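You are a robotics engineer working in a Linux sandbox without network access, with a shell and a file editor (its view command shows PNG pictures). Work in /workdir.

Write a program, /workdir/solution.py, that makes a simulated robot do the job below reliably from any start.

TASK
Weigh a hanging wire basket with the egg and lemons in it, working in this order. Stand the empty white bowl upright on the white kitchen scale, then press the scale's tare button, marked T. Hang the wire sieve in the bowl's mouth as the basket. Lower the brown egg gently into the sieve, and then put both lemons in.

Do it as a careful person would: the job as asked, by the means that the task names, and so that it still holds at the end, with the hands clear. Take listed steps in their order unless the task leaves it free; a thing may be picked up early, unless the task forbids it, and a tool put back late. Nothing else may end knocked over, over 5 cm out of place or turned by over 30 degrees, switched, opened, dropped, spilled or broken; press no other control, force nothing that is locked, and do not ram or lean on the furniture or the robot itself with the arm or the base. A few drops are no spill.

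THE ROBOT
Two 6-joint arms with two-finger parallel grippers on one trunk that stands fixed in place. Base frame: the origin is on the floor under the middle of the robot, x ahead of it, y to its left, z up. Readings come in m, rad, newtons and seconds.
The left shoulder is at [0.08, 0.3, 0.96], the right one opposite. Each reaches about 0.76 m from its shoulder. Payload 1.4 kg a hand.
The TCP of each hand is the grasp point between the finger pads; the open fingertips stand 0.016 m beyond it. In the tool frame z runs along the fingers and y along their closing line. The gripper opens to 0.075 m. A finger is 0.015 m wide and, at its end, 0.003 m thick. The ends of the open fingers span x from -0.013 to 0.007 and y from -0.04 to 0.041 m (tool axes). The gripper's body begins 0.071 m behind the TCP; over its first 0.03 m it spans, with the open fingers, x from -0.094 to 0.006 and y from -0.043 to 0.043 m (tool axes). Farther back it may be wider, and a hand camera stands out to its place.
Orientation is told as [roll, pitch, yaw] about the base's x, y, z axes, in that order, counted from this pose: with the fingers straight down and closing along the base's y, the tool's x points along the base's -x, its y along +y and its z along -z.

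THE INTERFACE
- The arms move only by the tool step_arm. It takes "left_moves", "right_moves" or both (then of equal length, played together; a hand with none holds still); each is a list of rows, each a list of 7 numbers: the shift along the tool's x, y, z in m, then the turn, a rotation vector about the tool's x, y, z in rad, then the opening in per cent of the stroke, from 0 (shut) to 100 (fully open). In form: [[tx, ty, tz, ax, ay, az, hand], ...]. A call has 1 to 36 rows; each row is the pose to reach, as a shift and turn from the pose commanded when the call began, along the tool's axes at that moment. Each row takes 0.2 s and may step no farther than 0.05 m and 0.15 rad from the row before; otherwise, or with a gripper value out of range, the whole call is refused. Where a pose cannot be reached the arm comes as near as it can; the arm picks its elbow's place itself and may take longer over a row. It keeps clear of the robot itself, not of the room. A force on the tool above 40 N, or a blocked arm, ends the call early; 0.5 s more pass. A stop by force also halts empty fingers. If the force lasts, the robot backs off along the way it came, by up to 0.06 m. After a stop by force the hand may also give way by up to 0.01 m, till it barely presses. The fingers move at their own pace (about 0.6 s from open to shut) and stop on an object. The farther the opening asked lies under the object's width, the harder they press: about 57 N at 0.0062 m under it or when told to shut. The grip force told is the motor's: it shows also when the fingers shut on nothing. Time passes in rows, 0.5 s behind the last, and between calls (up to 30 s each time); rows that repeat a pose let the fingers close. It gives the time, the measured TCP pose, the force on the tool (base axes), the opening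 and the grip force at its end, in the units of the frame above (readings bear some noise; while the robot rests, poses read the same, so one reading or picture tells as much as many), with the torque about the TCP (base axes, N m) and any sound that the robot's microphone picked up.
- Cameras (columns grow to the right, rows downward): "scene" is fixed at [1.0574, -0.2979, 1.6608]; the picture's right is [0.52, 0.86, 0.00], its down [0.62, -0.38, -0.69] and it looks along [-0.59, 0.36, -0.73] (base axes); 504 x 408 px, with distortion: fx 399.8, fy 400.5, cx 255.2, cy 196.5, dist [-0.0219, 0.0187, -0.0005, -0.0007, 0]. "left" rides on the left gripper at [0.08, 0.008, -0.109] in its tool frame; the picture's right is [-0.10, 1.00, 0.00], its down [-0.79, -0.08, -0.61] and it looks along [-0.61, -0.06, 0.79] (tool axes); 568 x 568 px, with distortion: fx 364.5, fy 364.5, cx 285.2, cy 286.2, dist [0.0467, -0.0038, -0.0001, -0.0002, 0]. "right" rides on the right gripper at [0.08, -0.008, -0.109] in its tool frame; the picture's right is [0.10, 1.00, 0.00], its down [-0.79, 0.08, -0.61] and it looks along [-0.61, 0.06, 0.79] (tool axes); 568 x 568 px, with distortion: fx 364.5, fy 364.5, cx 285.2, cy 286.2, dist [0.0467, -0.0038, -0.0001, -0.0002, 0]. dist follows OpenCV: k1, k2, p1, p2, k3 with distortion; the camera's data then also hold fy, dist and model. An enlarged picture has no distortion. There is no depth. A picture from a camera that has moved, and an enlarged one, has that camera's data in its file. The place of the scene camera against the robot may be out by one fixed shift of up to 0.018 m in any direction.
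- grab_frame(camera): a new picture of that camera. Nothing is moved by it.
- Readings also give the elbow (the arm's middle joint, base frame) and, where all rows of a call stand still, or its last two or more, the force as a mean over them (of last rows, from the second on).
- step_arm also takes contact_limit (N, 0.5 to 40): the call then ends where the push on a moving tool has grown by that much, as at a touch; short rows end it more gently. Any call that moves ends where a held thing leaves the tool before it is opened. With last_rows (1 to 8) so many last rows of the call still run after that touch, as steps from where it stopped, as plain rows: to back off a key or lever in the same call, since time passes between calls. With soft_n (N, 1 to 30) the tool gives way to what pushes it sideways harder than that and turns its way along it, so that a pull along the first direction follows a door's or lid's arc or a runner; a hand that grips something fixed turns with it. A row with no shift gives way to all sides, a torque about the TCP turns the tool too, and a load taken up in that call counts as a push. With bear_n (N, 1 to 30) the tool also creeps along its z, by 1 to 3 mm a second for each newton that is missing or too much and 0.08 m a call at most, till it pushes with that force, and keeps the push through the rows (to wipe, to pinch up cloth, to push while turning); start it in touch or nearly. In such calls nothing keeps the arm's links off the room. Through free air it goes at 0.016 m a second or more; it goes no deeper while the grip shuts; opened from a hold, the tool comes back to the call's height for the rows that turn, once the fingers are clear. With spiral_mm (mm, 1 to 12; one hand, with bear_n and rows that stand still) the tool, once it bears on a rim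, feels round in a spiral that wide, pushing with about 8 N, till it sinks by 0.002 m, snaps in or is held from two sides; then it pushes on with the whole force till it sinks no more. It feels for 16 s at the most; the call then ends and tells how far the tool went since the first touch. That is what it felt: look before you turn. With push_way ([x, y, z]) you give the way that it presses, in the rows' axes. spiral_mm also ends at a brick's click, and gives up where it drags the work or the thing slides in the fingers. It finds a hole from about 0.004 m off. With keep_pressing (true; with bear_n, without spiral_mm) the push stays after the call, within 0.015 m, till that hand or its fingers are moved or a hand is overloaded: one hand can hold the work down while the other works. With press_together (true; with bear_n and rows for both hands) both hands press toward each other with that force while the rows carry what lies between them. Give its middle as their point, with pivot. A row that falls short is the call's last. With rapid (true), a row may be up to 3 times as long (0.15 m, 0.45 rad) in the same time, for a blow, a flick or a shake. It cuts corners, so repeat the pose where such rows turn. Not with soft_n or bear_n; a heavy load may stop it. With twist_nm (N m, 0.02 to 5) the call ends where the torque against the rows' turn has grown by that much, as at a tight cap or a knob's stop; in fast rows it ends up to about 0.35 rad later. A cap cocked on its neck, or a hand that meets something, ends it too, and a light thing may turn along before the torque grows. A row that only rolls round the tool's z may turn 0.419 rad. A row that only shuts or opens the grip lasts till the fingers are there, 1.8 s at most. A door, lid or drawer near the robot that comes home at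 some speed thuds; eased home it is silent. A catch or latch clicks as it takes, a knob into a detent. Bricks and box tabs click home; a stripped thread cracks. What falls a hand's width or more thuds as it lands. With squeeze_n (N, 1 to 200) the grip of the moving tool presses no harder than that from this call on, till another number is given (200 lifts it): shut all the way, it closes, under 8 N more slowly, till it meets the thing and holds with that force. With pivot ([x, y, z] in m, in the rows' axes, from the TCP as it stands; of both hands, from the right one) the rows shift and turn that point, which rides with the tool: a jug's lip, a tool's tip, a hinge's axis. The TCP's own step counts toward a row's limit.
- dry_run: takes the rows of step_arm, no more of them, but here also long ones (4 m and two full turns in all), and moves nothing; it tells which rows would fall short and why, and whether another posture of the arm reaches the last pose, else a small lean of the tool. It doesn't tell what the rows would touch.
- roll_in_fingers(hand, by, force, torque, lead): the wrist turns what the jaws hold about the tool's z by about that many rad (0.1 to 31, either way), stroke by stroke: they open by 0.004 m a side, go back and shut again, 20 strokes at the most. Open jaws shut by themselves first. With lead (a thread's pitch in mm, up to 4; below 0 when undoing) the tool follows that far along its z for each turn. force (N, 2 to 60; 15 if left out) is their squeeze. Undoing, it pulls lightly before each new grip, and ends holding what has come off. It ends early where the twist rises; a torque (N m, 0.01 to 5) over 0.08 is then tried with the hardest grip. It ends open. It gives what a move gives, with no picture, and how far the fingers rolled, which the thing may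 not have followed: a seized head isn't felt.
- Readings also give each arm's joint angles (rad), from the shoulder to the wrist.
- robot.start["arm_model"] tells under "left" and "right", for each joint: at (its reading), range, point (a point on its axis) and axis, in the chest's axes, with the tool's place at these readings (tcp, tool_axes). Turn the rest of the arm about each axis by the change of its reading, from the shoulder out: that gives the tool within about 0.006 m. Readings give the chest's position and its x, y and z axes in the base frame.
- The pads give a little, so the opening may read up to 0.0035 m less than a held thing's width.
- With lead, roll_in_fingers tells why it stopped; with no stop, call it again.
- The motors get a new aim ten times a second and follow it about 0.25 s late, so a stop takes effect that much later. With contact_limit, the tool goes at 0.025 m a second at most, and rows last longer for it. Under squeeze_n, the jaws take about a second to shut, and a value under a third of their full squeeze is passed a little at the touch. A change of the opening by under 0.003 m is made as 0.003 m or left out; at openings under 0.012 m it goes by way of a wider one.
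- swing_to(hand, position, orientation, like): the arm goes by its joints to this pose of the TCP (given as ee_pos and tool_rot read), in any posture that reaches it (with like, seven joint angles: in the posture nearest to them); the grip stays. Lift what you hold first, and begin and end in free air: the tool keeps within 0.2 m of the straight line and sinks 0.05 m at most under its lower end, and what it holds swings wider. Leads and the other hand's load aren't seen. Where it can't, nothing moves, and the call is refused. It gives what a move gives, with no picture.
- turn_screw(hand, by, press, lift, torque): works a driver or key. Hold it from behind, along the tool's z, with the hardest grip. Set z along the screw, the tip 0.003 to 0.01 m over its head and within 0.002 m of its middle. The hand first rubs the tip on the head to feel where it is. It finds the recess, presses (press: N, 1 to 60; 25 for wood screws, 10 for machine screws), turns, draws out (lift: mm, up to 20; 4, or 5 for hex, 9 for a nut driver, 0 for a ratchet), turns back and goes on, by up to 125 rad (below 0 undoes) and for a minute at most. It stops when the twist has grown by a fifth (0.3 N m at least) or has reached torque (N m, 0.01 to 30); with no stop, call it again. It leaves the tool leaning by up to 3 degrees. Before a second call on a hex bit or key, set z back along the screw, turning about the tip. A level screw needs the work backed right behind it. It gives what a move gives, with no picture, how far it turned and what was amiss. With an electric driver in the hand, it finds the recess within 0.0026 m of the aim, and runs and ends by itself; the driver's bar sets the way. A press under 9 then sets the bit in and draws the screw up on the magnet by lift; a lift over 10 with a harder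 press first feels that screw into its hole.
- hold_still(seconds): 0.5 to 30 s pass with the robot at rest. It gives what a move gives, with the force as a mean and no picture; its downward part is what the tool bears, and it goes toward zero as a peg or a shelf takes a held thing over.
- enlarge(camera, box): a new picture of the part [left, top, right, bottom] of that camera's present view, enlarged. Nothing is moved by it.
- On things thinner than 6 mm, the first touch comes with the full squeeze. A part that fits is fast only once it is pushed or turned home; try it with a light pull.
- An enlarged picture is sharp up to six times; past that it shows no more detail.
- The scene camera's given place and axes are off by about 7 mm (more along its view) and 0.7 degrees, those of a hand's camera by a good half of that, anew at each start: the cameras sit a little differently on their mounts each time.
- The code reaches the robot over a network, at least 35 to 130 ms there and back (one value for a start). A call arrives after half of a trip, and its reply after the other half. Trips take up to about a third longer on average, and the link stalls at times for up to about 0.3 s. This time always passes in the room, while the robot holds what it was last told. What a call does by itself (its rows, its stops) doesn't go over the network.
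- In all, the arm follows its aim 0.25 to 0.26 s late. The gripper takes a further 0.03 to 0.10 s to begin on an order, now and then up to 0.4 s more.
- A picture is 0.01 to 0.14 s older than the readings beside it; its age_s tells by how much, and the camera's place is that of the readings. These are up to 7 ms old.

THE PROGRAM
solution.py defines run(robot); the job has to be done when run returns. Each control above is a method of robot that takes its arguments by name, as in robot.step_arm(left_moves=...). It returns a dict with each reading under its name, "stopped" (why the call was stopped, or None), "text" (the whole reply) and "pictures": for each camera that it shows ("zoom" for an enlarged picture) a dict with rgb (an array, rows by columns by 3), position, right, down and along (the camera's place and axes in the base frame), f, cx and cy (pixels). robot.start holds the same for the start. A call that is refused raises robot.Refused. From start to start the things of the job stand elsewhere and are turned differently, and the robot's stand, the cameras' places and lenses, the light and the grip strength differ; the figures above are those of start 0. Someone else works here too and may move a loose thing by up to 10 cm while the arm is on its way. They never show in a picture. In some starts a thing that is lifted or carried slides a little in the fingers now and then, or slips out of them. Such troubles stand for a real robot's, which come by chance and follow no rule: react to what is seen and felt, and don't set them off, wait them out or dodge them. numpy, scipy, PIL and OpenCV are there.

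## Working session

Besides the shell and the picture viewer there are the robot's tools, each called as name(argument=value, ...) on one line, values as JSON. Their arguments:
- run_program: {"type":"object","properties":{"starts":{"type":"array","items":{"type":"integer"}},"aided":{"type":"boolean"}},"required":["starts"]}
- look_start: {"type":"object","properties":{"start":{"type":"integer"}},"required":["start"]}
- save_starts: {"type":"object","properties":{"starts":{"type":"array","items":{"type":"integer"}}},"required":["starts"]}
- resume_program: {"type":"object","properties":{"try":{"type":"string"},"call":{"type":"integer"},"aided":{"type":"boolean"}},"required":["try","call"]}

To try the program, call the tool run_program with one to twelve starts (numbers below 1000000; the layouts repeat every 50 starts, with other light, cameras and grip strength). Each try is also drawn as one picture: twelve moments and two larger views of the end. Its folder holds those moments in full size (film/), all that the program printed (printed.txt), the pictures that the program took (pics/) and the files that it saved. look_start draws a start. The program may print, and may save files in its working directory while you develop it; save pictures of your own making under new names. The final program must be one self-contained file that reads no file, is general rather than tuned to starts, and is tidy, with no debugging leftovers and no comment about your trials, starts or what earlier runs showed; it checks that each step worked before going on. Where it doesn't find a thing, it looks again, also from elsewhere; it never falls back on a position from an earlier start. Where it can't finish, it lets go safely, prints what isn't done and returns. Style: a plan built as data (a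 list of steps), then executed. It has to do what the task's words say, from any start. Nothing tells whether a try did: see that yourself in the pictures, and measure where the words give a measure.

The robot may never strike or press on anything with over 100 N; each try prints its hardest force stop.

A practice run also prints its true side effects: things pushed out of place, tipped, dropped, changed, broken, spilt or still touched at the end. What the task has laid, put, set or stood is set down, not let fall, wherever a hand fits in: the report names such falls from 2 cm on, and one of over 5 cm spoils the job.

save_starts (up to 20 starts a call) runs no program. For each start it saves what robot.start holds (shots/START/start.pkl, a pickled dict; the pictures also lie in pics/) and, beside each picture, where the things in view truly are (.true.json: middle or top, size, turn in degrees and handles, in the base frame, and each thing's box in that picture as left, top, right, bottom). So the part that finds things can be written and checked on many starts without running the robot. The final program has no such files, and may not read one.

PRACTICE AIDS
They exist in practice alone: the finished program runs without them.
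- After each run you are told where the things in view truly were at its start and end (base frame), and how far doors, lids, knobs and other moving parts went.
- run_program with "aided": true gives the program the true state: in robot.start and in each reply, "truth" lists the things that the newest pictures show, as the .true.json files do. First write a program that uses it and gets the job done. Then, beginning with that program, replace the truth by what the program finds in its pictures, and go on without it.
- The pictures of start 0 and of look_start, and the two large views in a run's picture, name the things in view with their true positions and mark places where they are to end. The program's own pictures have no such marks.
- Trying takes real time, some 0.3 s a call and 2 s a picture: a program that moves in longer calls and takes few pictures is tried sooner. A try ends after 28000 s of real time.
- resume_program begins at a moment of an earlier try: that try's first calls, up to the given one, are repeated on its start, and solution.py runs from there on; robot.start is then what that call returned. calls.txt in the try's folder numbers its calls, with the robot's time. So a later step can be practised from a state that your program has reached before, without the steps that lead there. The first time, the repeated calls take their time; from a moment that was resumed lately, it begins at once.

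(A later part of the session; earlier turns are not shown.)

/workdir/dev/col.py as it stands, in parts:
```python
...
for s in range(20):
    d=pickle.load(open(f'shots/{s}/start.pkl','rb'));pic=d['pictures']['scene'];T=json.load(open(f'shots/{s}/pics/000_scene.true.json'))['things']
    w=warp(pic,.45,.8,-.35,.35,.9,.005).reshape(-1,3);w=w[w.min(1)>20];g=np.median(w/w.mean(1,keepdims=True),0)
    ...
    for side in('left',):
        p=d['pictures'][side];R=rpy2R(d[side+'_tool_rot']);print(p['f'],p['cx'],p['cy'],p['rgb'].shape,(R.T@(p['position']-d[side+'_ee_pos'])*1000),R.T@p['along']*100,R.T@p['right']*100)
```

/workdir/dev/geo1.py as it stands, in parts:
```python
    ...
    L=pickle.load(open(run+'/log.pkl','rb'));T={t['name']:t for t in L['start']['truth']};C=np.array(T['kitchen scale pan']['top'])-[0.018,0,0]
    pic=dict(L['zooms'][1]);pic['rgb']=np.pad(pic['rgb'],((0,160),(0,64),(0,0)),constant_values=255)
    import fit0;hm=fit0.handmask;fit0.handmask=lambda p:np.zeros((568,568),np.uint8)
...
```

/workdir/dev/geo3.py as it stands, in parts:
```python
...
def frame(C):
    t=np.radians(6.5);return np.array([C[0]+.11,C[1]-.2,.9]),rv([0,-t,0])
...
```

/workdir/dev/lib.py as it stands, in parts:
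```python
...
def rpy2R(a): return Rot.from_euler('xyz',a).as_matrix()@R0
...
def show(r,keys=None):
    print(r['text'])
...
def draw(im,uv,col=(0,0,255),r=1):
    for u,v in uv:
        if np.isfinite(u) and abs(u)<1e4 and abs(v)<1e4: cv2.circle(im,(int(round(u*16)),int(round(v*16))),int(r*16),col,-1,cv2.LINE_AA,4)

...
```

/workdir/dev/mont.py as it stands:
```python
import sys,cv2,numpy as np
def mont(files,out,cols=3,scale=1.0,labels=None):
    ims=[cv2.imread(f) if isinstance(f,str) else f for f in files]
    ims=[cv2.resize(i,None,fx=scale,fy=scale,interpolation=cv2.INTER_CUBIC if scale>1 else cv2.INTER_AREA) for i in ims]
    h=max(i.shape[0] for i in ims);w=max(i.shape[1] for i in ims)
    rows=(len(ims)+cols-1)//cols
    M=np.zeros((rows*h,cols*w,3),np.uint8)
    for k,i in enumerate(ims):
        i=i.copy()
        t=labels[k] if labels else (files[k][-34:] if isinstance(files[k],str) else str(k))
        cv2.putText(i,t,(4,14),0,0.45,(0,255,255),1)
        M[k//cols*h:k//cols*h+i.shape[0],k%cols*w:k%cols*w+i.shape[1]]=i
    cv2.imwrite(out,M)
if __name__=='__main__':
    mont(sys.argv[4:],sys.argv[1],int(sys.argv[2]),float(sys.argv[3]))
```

View /workdir/view/a.png

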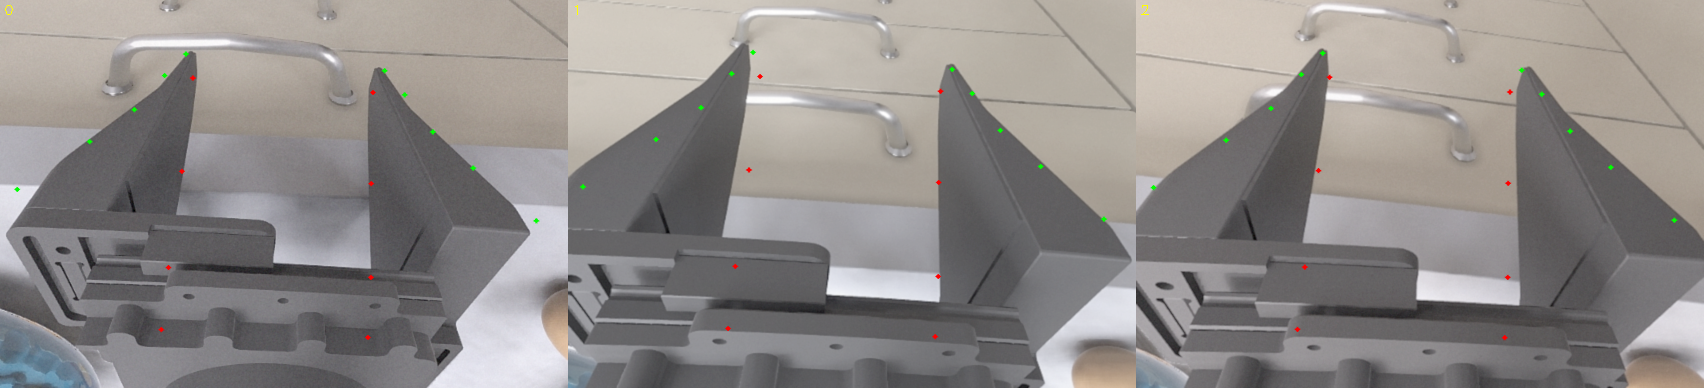

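```bash
mkdir -p /workdir/src; cd /workdir/src; cat > a_geometry.py <<'E'
"""Weigh an egg and two lemons in a wire sieve that hangs in a bowl on a kitchen scale.

The things are found by fitting their outlines to the pictures. One least-squares estimate
holds their poses together with the errors of the cameras and the joints, so every look also
calibrates the robot. Grasps, set-downs and paths are searched for within reach and clear of
the things. The job itself is the list PLAN at the end of the file.

Lengths are in metres and angles in radians. A pose is a 4 x 4 matrix in the base frame.
"""
from collections import namedtuple
from dataclasses import dataclass

import cv2
import numpy as np
from scipy.ndimage import gaussian_filter1d, map_coordinates
from scipy.spatial.transform import Rotation

COUNTER = 0.90                                  # height of the worktop
WORK_MIDDLE, WORK_SPAN = (0.56, 0.02), (0.28, 0.52)    # the part of it that the arms can reach
SIDES = {"left": 1, "right": -1}
X, Y, Z = range(3)
UP = np.array([0.0, 0.0, 1.0])
DEG = np.pi / 180


class Setback(Exception):
    """Something did not go as planned; the step has to begin again."""


# ---------------------------------------------------------------- poses

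def shift(x=0.0, y=0.0, z=0.0):
    """Translation; with arrays, a batch of them."""
    offset = np.stack(np.broadcast_arrays(x, y, z), -1)
    pose = np.tile(np.eye(4), offset.shape[:-1] + (1, 1))
    pose[..., :3, 3] = offset
    return pose


def spin(axis, angle):
    """Rotation about X, Y or Z; with an array, a batch of them."""
    pose = np.tile(np.eye(4), np.shape(angle) + (1, 1))
    i, j = (axis + 1) % 3, (axis + 2) % 3
    pose[..., i, i] = pose[..., j, j] = np.cos(angle)
    pose[..., j, i] = np.sin(angle)
    pose[..., i, j] = -np.sin(angle)
    return pose


def pointing(heading, tilt):
    """Tool with level closing line whose fingers lean from straight down toward heading."""
    return spin(Z, heading) @ spin(Y, np.pi - tilt)


def moved(pose, offset):
    pose = pose.copy()
    pose[..., :3, 3] += offset
    return pose


def place(pose, points):
    """Points given in the pose's frame, told in the frame around it."""
    return points @ np.swapaxes(pose[..., :3, :3], -1, -2) + pose[..., None, :3, 3]


def nudged(pose, twist):
    """The pose shifted by twist[:3] and turned about its own origin by twist[3:]."""
    pose = moved(pose, twist[:3])
    pose[:3, :3] = Rotation.from_rotvec(twist[3:]).as_matrix() @ pose[:3, :3]
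    return pose


def gap(goal, pose):
    """The twist that nudges pose onto goal."""
    turn = Rotation.from_matrix(goal[:3, :3] @ pose[:3, :3].T).as_rotvec()
    return np.r_[goal[:3, 3] - pose[:3, 3], turn]


def lever(arm):
    """Maps a twist about one point to the same twist about the point that lies arm from it."""
    matrix = np.eye(6)
    matrix[:3, 3:] = np.cross(np.eye(3), arm).T
    return matrix


def both(rotation):
    """Turns the two halves of a twist."""
    return np.kron(np.eye(2), rotation[:3, :3])


def yaw_of(pose):
    return np.arctan2(pose[..., 1, 0], pose[..., 0, 0])


def tilt_of(pose):
    return np.arccos(np.clip(pose[..., 2, 2], -1, 1))


inverse, norm = np.linalg.inv, np.linalg.norm


# ---------------------------------------------------------------- the arm's build

UPPER_ARM, FOREARM, WRIST = 0.264, 0.2522, 0.074
TOOL_OFFSET = (0.0433, 0.0, 0.1666)
JOINT_AXES = (Z, Y, Y, Y, X, Z)
JOINT_LOW = np.array([-2.5, -1.53, 0.0, -1.29, -1.53, -2.05])
JOINT_HIGH = np.array([2.5, 2.05, 2.81, 1.77, 1.53, 2.05])
STROKE = 0.075


def arm_base(side):
    return np.array([0.06, 0.3 * SIDES[side], 0.96])


def links(side, joints):
    """The frames at the six joints, and the tool's as the seventh."""
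    steps = (arm_base(side), (0.02, 0, 0), (0, 0, UPPER_ARM), (0, 0, FOREARM), (0, 0, WRIST), (0, 0, 0))
    frames, pose = [], np.eye(4)
    for k, (step, axis) in enumerate(zip(steps, JOINT_AXES)):
        pose = pose @ shift(*step) @ spin(axis, joints[..., k])
        frames.append(pose)
    return frames + [pose @ shift(*TOOL_OFFSET)]


def tool_at(side, joints):
    return links(side, joints)[-1]


def joints_for(side, pose):
    """Elbow-up joint angles for a tool pose, and the length by which the arm could still stretch."""
    wrist = (pose @ inverse(shift(*TOOL_OFFSET)))[..., :3, 3] - arm_base(side)
    swing = np.arctan2(wrist[..., 1], wrist[..., 0])
    local = spin(Z, -swing) @ pose
    pitch = np.arctan2(local[..., 0, 2], local[..., 2, 2]) % (2 * np.pi)
    hand = spin(Y, -pitch) @ local
    out = np.hypot(wrist[..., 0], wrist[..., 1]) - 0.02 - WRIST * np.sin(pitch)
    up = wrist[..., 2] - WRIST * np.cos(pitch)
    length = np.hypot(out, up)
    elbow = np.arccos(np.clip((length ** 2 - UPPER_ARM ** 2 - FOREARM ** 2) / (2 * UPPER_ARM * FOREARM), -1, 1))
    shoulder = np.arctan2(out, up) - np.arctan2(FOREARM * np.sin(elbow), UPPER_ARM + FOREARM * np.cos(elbow))
    joints = np.stack([swing, shoulder, elbow, pitch - shoulder - elbow, -np.arcsin(hand[..., 1, 2]),
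                       np.arctan2(-hand[..., 0, 1], hand[..., 0, 0])], -1)
    return joints, UPPER_ARM + FOREARM - length


# Cross sections of a finger from tip to root: tool z, its edge on the -x side, its thickness.
FINGER = np.array([[0.016, -0.006, 0.003], [0.0, -0.020, 0.006], [-0.020, -0.038, 0.011],
                   [-0.037, -0.056, 0.019], [-0.050, -0.076, 0.026], [-0.057, -0.095, 0.027],
                   [-0.070, -0.095, 0.027]])
FINGER_EDGE = 0.007                             # its straight edge, on the +x side


def block(low, high, counts=(2, 2, 2)):
    """A grid of points through a box."""
    return np.stack(np.meshgrid(*map(np.linspace, low, high, counts)), -1).reshape(-1, 3)


def ring(radius, height=0.0, count=90):
    angle = np.linspace(0, 2 * np.pi, count)
    return np.c_[radius * np.cos(angle), radius * np.sin(angle), np.full(count, height)]


def hand_parts(opening):
    """Points on the hand in the tool frame, as a list of roughly convex parts."""
    finger = []
    for z in np.linspace(0.016, -0.070, 12):
        edge, thickness = (np.interp(-z, -FINGER[:, 0], FINGER[:, k]) for k in (1, 2))
        across = int((FINGER_EDGE - edge) / 0.02) + 2
        finger.append(block((edge, opening / 2, z), (FINGER_EDGE, opening / 2 + thickness, z), (across, 2, 1)))
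    finger = np.concatenate(finger)
    rails = np.r_[block((-0.096, -0.043, -0.088), (0.006, 0.043, -0.066), (2, 7, 2)),
                  block((-0.08, -0.043, -0.088), (-0.01, 0.043, -0.088), (5, 2, 1))]
    motor = np.concatenate([ring(0.03, z, 9)[:-1] for z in (-0.105, -0.13, -0.16, -0.195)]) - (TOOL_OFFSET[0], 0, 0)
    camera = np.r_[block((0.0, 0, -0.12), (0.06, 0, -0.118), (6, 1, 1)),
                   block((0.072, -0.018, -0.13), (0.1, 0.018, -0.102), (2, 3, 2))]
    return [finger, finger * (1, -1, 1), rails, motor, camera]


def link_parts(side, joints):
    """Points around the upper arm, the forearm and the wrist in the base frame."""
    frames = links(side, joints)
    return [place(frames[1], block((-0.04, -0.04, -0.1), (0.04, 0.04, UPPER_ARM + 0.04))),
            place(frames[2], block((-0.1, -0.04, -0.04), (0.035, 0.04, 0.06))),
            place(frames[2], block((-0.06, -0.035, 0.04), (0.035, 0.035, FOREARM + 0.035))),
            place(frames[3], block((-0.095, -0.035, 0.03), (0.03, 0.035, WRIST + 0.035)))]
E
cat > b_shapes.py <<'E'


# ---------------------------------------------------------------- the things' shapes

LIGHT, DARK, WIRE = 1, -1, 0                    # what an edge encloses, or that it is a thin wire
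WIRE_RADIUS = 0.0018


def strokes(line, count, kind):
    """A line, running anticlockwise round what it encloses, cut into strokes of five points."""
    line = np.asarray(line, float)
    run = np.r_[0, np.cumsum(norm(np.diff(line, axis=0), axis=1))]
    at = (np.arange(count * 5) + 0.5) * run[-1] / (count * 5)
    points = np.stack([np.interp(at, run, line[:, k]) for k in range(3)], -1)
    return points.reshape(count, 5, 3), np.full(count, kind)


def joined(*parts):
    return tuple(np.concatenate(column) for column in zip(*parts))


def rounded_box(length, width, radius, height):
    arcs = ring(radius, height, 49)[:-1]
    corners = np.repeat([(1, 1, 0), (-1, 1, 0), (-1, -1, 0), (1, -1, 0)], 12, axis=0)
    line = arcs + corners * (length / 2 - radius, width / 2 - radius, 0)
    return np.r_[line, line[:1]]


def box_distance(points, middle, half):
    beyond = np.abs(points - np.float32(middle)) - np.float32(half)
    return norm(np.maximum(beyond, 0), axis=-1) + np.minimum(beyond.max(-1), 0)


class Shell:
    """A thin wall of revolution, given by its middle line as (radius, height) pairs."""

    def __init__(self, profile, thickness):
        self.profile = np.array(profile)
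        line = strokes(np.c_[self.profile, self.profile[:, 0] * 0], 40, WIRE)[0].reshape(-1, 3)[:, :2]
        cells = np.stack(np.mgrid[0:0.2:0.001, -0.1:0.2:0.001], -1)
        nearest = np.min([norm(cells - point, axis=-1) for point in line], axis=0)
        self.table = np.float32(nearest - thickness / 2)
        self.surface = np.concatenate([ring(r, h, 15)[:-1] for r, h in self.profile[1:]])

    def distance(self, points):
        row = np.hypot(points[..., 0], points[..., 1]) * 1000 + 0.5
        column = points[..., 2] * 1000 + 100.5
        return self.table[np.minimum(row, 199).astype(int), np.clip(column, 0, 299).astype(int)]


class Shape:
    """What is known of a kind of thing. Its frame has z up and x along its length."""
    channel = "grey"            # the picture's channel that shows its outline
    stance = np.eye(4)          # its pose when it stands on a flat top at the origin
    period = 2 * np.pi          # the turn after which it looks the same
    yaw_step = 5 * DEG
    slack = 0.0007              # how well its outline is known
    wobble = 0.3 * DEG          # how well its stance is known

    def colour_fits(self, colour):
        return True


class Scale(Shape):
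    height, size = 0.018, 0.14
    pan = shift(0.018, 0, height)
    button = shift(-0.0855, -0.055, height + 0.003)
    display = shift(-0.085, 0, height)
    edges = joined(strokes(rounded_box(0.2196, 0.17, 0.02, height), 64, LIGHT),
                   strokes(place(display, rounded_box(0.0238, 0.0604, 0.0003, 0)), 24, DARK),
                   strokes(place(button, ring(0.009, -0.001)), 12, DARK))
    patch = place(pan, ring(0.04, count=9))

    def outline(self, eye):
        return self.edges

    def distance(self, points):
        return box_distance(points, (0, 0, self.height / 2), (0.11, 0.085, self.height / 2))


class Bowl(Shape):
    height, size = 0.067, 0.09
    period = yaw_step = 2 * np.pi
    wall = Shell([(0, 0.002), (0.032, 0.002), (0.046, 0.013), (0.0575, 0.026), (0.0655, 0.041),
                  (0.070, 0.055), (0.0725, 0.066)], 0.004)
    foot = ring(0.034, count=24)
    surface = wall.surface
    patch = ring(0.045, height, 9)

    def outline(self, eye):
        return strokes(ring(0.0743, self.height), 60, LIGHT)

    def distance(self, points):
        return self.wall.distance(points)

    def colour_fits(self, colour):
        return abs(colour[0] - colour[2]) < 0.06


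class Sieve(Shape):
    """The x axis runs from the handle to the hook."""
    height, size, radius = 0.0815, 0.17, 0.0858
    stance = spin(Y, -6.5 * DEG)
    yaw_step, slack, wobble = 2.5 * DEG, 0.0012, 1.5 * DEG
    wall = Shell([(0, 0.002), (0.033, 0.002), (0.051, 0.011), (0.061, 0.021), (0.071, 0.04),
                  (0.076, 0.057), (0.081, 0.07), (0.0845, 0.081)], 0.005)
    prong = np.array([(-0.088, 0.017, height), (-0.12, 0.0095, height), (-0.226, 0.0117, height),
                      (-0.232, 0.008, height), (-0.235, 0, height)])
    edges = joined(strokes(ring(radius, height), 56, WIRE), strokes(prong, 22, WIRE),
                   strokes(prong * (1, -1, 1), 22, WIRE))
    surface = np.r_[wall.surface, edges[0][56::3, 2], [(0.11, 0, height)]]
    patch = ring(0.045, height, 9)

    def outline(self, eye):
        return self.edges

    def distance(self, points):
        handle = box_distance(points, (-0.162, 0, self.height), (0.075, 0.013, 0.002))
        hook = box_distance(points, (0.098, 0, self.height), (0.012, 0.016, 0.003))
        return np.minimum(self.wall.distance(points), np.minimum(handle, hook))


class Fruit(Shape):
    """An egg or a lemon: an ellipsoid about its middle."""
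    height, period, yaw_step, wobble = 0.0, np.pi, 30 * DEG, 4 * DEG

    def __init__(self, channel, length, width, slack, squeeze, warmth):
        self.channel, self.slack, self.squeeze, self.warmth = channel, slack, squeeze, warmth
        self.radius, self.size = width / 2, length * 0.75
        self.axes = np.array([length, width, width]) / 2
        self.stance = shift(z=self.radius)
        self.surface = np.concatenate([ring(np.sqrt(1 - h * h), h, 11)[:-1, ::-1]
                                       for h in (-0.98, -0.8, -0.45, 0, 0.45, 0.8, 0.98)]) * self.axes
        self.patch = ring(self.radius / 2, count=9)

    def outline(self, eye):
        sight = eye / self.axes
        far = max(norm(sight), 1.1)
        facing = spin(Z, np.arctan2(sight[1], sight[0])) @ spin(Y, np.arccos(sight[2] / norm(sight)))
        return strokes(place(facing, ring(np.sqrt(1 - far ** -2), 1 / far)) * self.axes, 32, LIGHT)

    def distance(self, points):
        axes = np.float32(self.axes)
        level = norm(points / axes, axis=-1) + 1e-6
        return (level - 1) * level / (norm(points / axes ** 2, axis=-1) + 1e-4)

    def colour_fits(self, colour):
        warmth = colour[0] - colour[2]
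        return self.warmth[0] < warmth < self.warmth[1] and colour[0] - colour[1] > 0.05


class Fingers(Shape):
    """The open fingers as their own camera sees them."""
    slack = 0.0004
    outer = np.array([(0.006, 0.0285, -0.050), (0.006, 0.0190, -0.037), (0.006, 0.0100, -0.020),
                      (0.006, 0.0065, -0.008), (0.006, 0.0045, 0.003), (0.006, 0.0020, 0.0155)])
    inner = np.array([(0.006, 0.0, 0.016), (-0.006, 0.0, 0.015), (-0.030, 0.0, -0.012), (-0.045, 0.0, -0.027)])

    def __init__(self, opening):
        points, kinds = joined(strokes(self.outer, 16, DARK), strokes(self.inner, 12, DARK),
                               strokes([self.outer[-1], self.inner[0]], 2, DARK))
        points = points + (0, opening / 2, 0)
        self.edges = joined((points, kinds), (points[:, ::-1] * (1, -1, 1), kinds))

    def outline(self, eye):
        return self.edges


SCALE, BOWL, SIEVE = Scale(), Bowl(), Sieve()
EGG = Fruit("brown", 0.055, 0.042, slack=0.001, squeeze=12, warmth=(0.11, 0.27))
LEMON = Fruit("yellow", 0.076, 0.057, slack=0.0015, squeeze=25, warmth=(0.27, 0.7))
THINGS = {"scale": SCALE, "bowl": BOWL, "sieve": SIEVE, "egg": EGG, "first lemon": LEMON, "second lemon": LEMON}
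E
cat > c_vision.py <<'E'


# ---------------------------------------------------------------- pictures

class View:
    """One picture, with what is needed to measure in it."""

    def __init__(self, source, picture, white):
        self.source, self.picture = source, picture
        rgb = np.float32(picture["rgb"]) / np.float32(white)
        self.colour = rgb / (rgb.sum(-1, keepdims=True) + 12)
        red, green, blue = np.moveaxis(self.colour, -1, 0)
        self.channels = {"grey": np.log(rgb.mean(-1) + 10),
                         "yellow": 2 * np.clip(green - blue, 0.06, 0.3),
                         "brown": 4 * np.clip(red - green - 0.5 * np.maximum(green - blue - 0.11, 0), -0.01, 0.1)}
        self.hidden = np.zeros(rgb.shape[:2], np.uint8)
        self.told = camera_pose(picture)
        self.joints = self.mount = None         # of the arm that carries the camera

    def pixels(self, points):
        """Where points of the camera's frame show."""
        depth = np.maximum(points[..., 2], 1e-3)
        x, y = points[..., 0] / depth, points[..., 1] / depth
        k1, k2, p1, p2, k3 = self.picture.get("dist", np.zeros(5))
        r2 = np.minimum(x * x + y * y, 2.5)
        gain = 1 + r2 * (k1 + r2 * (k2 + r2 * k3))
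        x, y = x * gain + 2 * p1 * x * y + p2 * (r2 + 2 * x * x), y * gain + p1 * (r2 + 2 * y * y) + 2 * p2 * x * y
        f = self.picture["f"]
        pixels = np.stack([f * x + self.picture["cx"], self.picture.get("fy", f) * y + self.picture["cy"]], -1)
        return np.clip(pixels, -5000, 5000)

    def hide(self, points, border):
        """Mask out a convex body, given by points of the camera's frame."""
        points = points[points[:, 2] > 0.01]
        if len(points) > 2:
            hull = cv2.convexHull(np.int32(self.pixels(points)))
            cv2.fillConvexPoly(self.hidden, hull, 1)
            cv2.polylines(self.hidden, [hull], True, 1, 2 * border)

    def shows(self, pixels):
        return sample(self.hidden, pixels, order=0, outside=1) == 0


def camera_pose(picture):
    pose = shift(*picture["position"])
    pose[:3, :3] = Rotation.from_matrix(np.c_[picture["right"], picture["down"], picture["along"]]).as_matrix()
    return pose


def sample(image, pixels, order=1, outside=None):
    return map_coordinates(image, [pixels[..., 1], pixels[..., 0]], order=order,
                           mode="nearest" if outside is None else "constant", cval=outside or 0)


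def white_of(view, camera):
    """The camera's colour cast, taken from the grey worktop."""
    top = block((0.42, -0.35, COUNTER), (0.85, 0.35, COUNTER), (60, 90, 1))
    pixels = view.pixels(place(inverse(camera), top))
    column, row = np.int32(pixels[view.shows(pixels)]).T
    colour = np.median(view.colour[row, column], axis=0) if len(row) > 100 else np.ones(3)
    return colour / colour.mean()


def scan(view, camera, shape, guess, span, yaws, count):
    """The likeliest poses of a shape near a guess, from edges in the picture laid flat at its height."""
    cell, eye, level = 0.002, camera[:3, 3], guess[2, 3] + shape.height
    templates = []
    for yaw in yaws:
        pose = nudged(guess, np.r_[0, 0, 0, 0, 0, yaw])
        points, kinds = shape.outline((inverse(pose) @ camera)[:3, 3])
        rays = place(pose, points) - eye
        flat = (eye + rays * (level - eye[2]) / np.minimum(rays[..., 2:], -0.01) - guess[:3, 3]) @ (1, 1j, 0)
        templates.append((pose, flat[:, 2] / cell, np.exp(1j * np.angle(flat[:, -1] - flat[:, 0])) / 1j, kinds))
    half = int(min(max(np.abs(spots).max() for _, spots, _, _ in templates), 200)) + 2
    rows, columns = (int(reach / cell) + half for reach in span)
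    ground = np.dstack([*np.mgrid[-rows:rows + 1, -columns:columns + 1] * cell + guess[:2, 3, None, None],
                        np.full((2 * rows + 1, 2 * columns + 1), level)])
    pixels = view.pixels(place(inverse(camera), ground))
    image = cv2.GaussianBlur(view.channels[shape.channel], (0, 0), 0.8)
    image = cv2.GaussianBlur(sample(image, pixels), (0, 0), 0.7)
    down, across = np.gradient(image)
    slope = -(down + 1j * across) * cv2.erode(np.uint8(view.shows(pixels)), np.ones((3, 3)))
    slope /= np.abs(slope) + (0.02 if shape.channel == "grey" else 0.06)
    lines = slope * np.exp(1j * np.angle(slope))
    field = cv2.GaussianBlur(np.float32(np.dstack([slope.real, slope.imag, lines.real, lines.imag])), (0, 0), 1.3)
    scores = []
    for _, spots, normals, kinds in templates:
        steps, wires = normals * kinds, normals ** 2 * (kinds == WIRE)
        template = np.zeros((2 * half + 1, 2 * half + 1, 4), np.float32)
        at = np.clip(np.int32(np.round([spots.real, spots.imag])) + half, 0, 2 * half)
        np.add.at(template, tuple(at), np.c_[steps.real, steps.imag, wires.real, wires.imag])
        scores.append(cv2.matchTemplate(field, template, cv2.TM_CCORR))
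    best, turn = np.max(scores, axis=0), np.argmax(scores, axis=0)
    found = []
    for _ in range(count):
        row, column = np.unravel_index(best.argmax(), best.shape)
        offset = np.array([row + half - rows, column + half - columns, 0]) * cell
        found.append(moved(templates[turn[row, column]][0], offset))
        best[max(row - 7, 0):row + 8, max(column - 7, 0):column + 8] = -np.inf
    return found


def edge_offsets(view, image, pixels, normals, kinds, wire_width, reach):
    """How far along each stroke's normal the picture has the edge, and whether it has one."""
    steps = np.arange(-reach - 4, reach + 4.1, 0.5)
    probes = pixels[:, :, None] + steps[:, None] * normals[:, None, None]
    slope = -2 * gaussian_filter1d(sample(image, probes).mean(1), 1.5, axis=1, order=1)
    window = np.exp(-0.5 * ((steps[:, None] - steps) / np.clip(wire_width, 1, 8)[:, None, None]) ** 2)
    ridge = np.einsum("sij,sj->si", window, np.abs(slope)) / window[:, len(steps) // 2].sum(1, keepdims=True)
    response = np.where(kinds[:, None] == WIRE, ridge, slope * kinds[:, None])
    response *= view.shows(probes[:, 2])
    liking = np.tanh(response / 0.1) * np.exp(-0.5 * (steps / reach) ** 2)
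    peak = (response[:, 1:-1] > response[:, :-2]) & (response[:, 1:-1] >= response[:, 2:])
    at = np.argmax(np.where(peak, liking[:, 1:-1], -1), axis=1) + 1
    before, top, after = (response[np.arange(len(at)), at + k] for k in (-1, 0, 1))
    offsets = steps[at] + 0.25 * np.clip((before - after) / np.minimum(before - 2 * top + after, -1e-9), -1, 1)
    return offsets, (top > 0.008) & peak.any(1)


@dataclass
class Sighting:
    """A thing's pose in a camera's frame. root @ gap(true pose, relative) should equal target."""
    view: View
    relative: np.ndarray
    root: np.ndarray
    target: np.ndarray
    shown: float                # the share of the outline that nothing hides
    match: float                # the share of that which the picture bears out
    stay: object = None         # which of the thing's resting places it tells of


def trace(view, shape, relative, covariance, reach, blocked=None):
    """Draw a shape's outline onto the picture's edges, beginning reach pixels around a guess."""
    start, prior, f = relative, inverse(covariance), view.picture["f"]
    image = view.channels[shape.channel]
    for reach in np.geomspace(max(reach, 3), 2.5, 7):
        points, kinds = shape.outline(inverse(relative)[:3, 3])
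        points = place(relative, points)
        pixels, middle = view.pixels(points), points[:, 2]
        along = pixels[:, -1] - pixels[:, 0]
        normals = along[:, ::-1] * (-1, 1) / (norm(along, axis=1, keepdims=True) + 1e-9)
        depth = np.maximum(middle[:, 2], 0.01)
        shown = view.shows(pixels).all(1)
        if blocked:
            shown &= ~blocked(middle)
        offsets, found = edge_offsets(view, image, pixels, normals, kinds, WIRE_RADIUS * f / depth, reach)
        pull = np.c_[normals, -(normals * middle[:, :2]).sum(1) / depth] * (f / depth)[:, None]
        slopes = np.c_[pull, np.cross(middle - relative[:3, 3], pull)]
        noise = np.hypot(0.5, 0.6 * shape.slack * f / depth)
        step = np.zeros(6)
        for _ in range(4):
            misses = offsets - slopes @ step
            weights = (found & shown) / (1 + (misses / np.maximum(noise, reach / 3)) ** 2) ** 2 / (2 * noise) ** 2
            information = slopes.T @ (weights[:, None] * slopes)
            evidence = slopes.T @ (weights * offsets)
            step = np.linalg.solve(information + prior, evidence + prior @ gap(start, relative))
        relative = nudged(relative, step)
    agrees = found & shown & (np.abs(offsets - slopes @ step) < 1.8 * noise)
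    values, vectors = np.linalg.eigh(information)
    root = np.sqrt(np.maximum(values, 1e-6))[:, None] * vectors.T
    target = np.linalg.solve(root.T, evidence - information @ step)
    unknown = np.diag(np.r_[[shape.slack] * 3, [0.004] * 3] ** 2)
    unknown[:3, :3] += np.outer(relative[:3, 3], relative[:3, 3]) * (0.5 * shape.slack / shape.size) ** 2
    soften = inverse(np.linalg.cholesky(np.eye(6) + root @ unknown @ root.T))
    return Sighting(view, relative, soften @ root, soften @ target, shown.mean(), agrees.sum() / max(shown.sum(), 1))
E
sed -i 's/    slack = 0.0004$/    slack, size = 0.0004, 0.08/' b_shapes.py
cd /workdir; cat > dev/build.py <<'E'
import glob
def source(): return ''.join(open(f).read() for f in sorted(glob.glob('/workdir/src/*.py')))
def load():
    import types,sys
    open('/workdir/dev/main.py','w').write(source())
    sys.path.insert(0,'/workdir/dev');import main;return main
E
cat > dev/fing2.py <<'E'
import build;M=build.load()
from main import *
import pickle,lib
from mont import mont
np.set_printoptions(suppress=True,linewidth=170,precision=4)
def read(d,side):
    T=shift(*d[side+'_ee_pos']);T[:3,:3]=lib.rpy2R(d[side+'_tool_rot']);return T
D=[]
for s in range(20):
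    d=pickle.load(open(f'/workdir/shots/{s}/start.pkl','rb'))
    for side in SIDES:
        v=View(side,d['pictures'][side],np.ones(3));D.append((v,inverse(read(d,side))@v.told,side))
for side in SIDES:
    m=np.mean([m for v,m,s in D if s==side],0);print(m)
def fit(v,mount):
    rel=inverse(mount);L=lever(rel[:3,3]);cov=L@np.diag(np.r_[[.005]*3,[.007]*3]**2)@L.T
    s=trace(v,Fingers(.075),rel,cov,30);return s
for it in range(6):
    S=[fit(v,m) for v,m,_ in D]
    E=np.array([gap(inverse(s.relative),m) for s,(v,m,_) in zip(S,D)])
    print('match',np.round(np.sort([s.match for s in S])[[0,1,2,5,20]],2),'mean',E.mean(0)*1e3,'sd',E.std(0)*1e3)
    # update the lateral offsets of the outline's knots with the nominal mean mount enforced
    def geo(rel,v):
        P,k=Fingers(.075).edges;return v.pixels(place(rel,P)),k
    H=0;g=0
    knots=[(Fingers.outer,i,1) for i in range(6)]+[(Fingers.inner,i,1) for i in range(4)]
    for s,(v,m,_),e in zip(S,D,E):
        rel=inverse(nudged(inverse(s.relative),-E.mean(0)*0.0))
        px,k=geo(rel,v);al=px[:,-1]-px[:,0];n=al[:,::-1]*(-1,1)/norm(al,axis=1,keepdims=True)
        off,f=edge_offsets(v,v.channels['grey'],px,n,k,np.ones(len(k)),5)
        Jm=[]
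        for A,i,c in knots:
            A[i,c]+=1e-4;Jm.append(((geo(rel,v)[0]-px)[:,2]*n).sum(1)/1e-4);A[i,c]-=1e-4
        Jm=np.array(Jm).T;w=f/(1+(off/1.5)**2);H=H+Jm.T@(w[:,None]*Jm);g=g+Jm.T@(w*off)
    for (A,i,c),dv in zip(knots,np.linalg.solve(H+np.eye(10)*1e6,g)):A[i,c]+=dv
print(Fingers.outer,Fingers.inner)
ims=[]
for k in np.argsort([s.match for s in S])[[0,1,20]]:
    s=S[k];im=lib.bgr(255*(s.view.picture['rgb']/255.)**.6);lib.draw(im,s.view.pixels(place(s.relative,Fingers(.075).edges[0]))[:,::2].reshape(-1,2),r=.9);ims.append(im[190:440])
mont(ims,'/workdir/view/a.png',2,1.3)
E
cd dev && time python3 fing2.py
```

```text
[[-0.0975 -0.787  -0.6093  0.0801]
 [ 0.9952 -0.0772 -0.0595  0.0078]
 [-0.0002 -0.6122  0.7907 -0.1103]
 [ 0.      0.      0.      1.    ]]
[[ 0.0976 -0.7868 -0.6094  0.0801]
 [ 0.9952  0.077   0.06   -0.0078]
 [-0.0003 -0.6123  0.7906 -0.1093]
 [ 0.      0.      0.      1.    ]]
match [0.65 0.66 0.66 0.67 0.69] mean [-1.1379  0.4627  1.8253 -0.2776 -0.1845  0.0215] sd [3.3445 1.9752 4.2899 1.4711 0.6839 1.0494]
match [0.87 0.87 0.87 0.87 0.88] mean [-1.2221  0.4623  1.9104 -0.1802  0.4568 -0.1586] sd [3.3832 1.9603 4.4381 2.7833 1.1041 2.1029]
match [0.95 0.97 0.97 0.97 0.98] mean [-1.1714  0.4576  2.0233 -0.2276  0.0489 -0.1582] sd [3.3961 1.9576 4.4417 3.1011 1.3528 2.2074]
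match [0.97 0.97 0.97 0.97 0.98] mean [-1.2155  0.4587  2.0294 -0.2182  0.5176 -0.1596] sd [3.3924 1.9481 4.445  3.3162 1.4981 2.2487]
match [0.97 0.97 0.97 0.97 0.98] mean [-1.2347  0.4589  2.0456 -0.2157  0.7161 -0.1595] sd [3.3899 1.9467 4.446  3.3119 1.5079 2.2516]
match [0.97 0.97 0.97 0.97 0.98] mean [-1.2417  0.4591  2.0656 -0.2134  0.7864 -0.1586] sd [3.3894 1.9466 4.4456 3.3111 1.5102 2.2549]
[[ 0.006   0.0232 -0.05  ]
 [ 0.006   0.018  -0.037 ]
 [ 0.006   0.0107 -0.02  ]
 [ 0.006   0.0063 -0.008 ]
 [ 0.006   0.0046  0.003 ]
 [ 0.006   0.0023  0.0155]] [[ 0.006  -0.0001  0.016 ]
 [-0.006  -0.0004  0.015 ]
 [-0.03    0.0005 -0.012 ]
 [-0.045   0.002  -0.027 ]]
real	0m8.016s
user	0m6.702s
sys	0m0.981s
```

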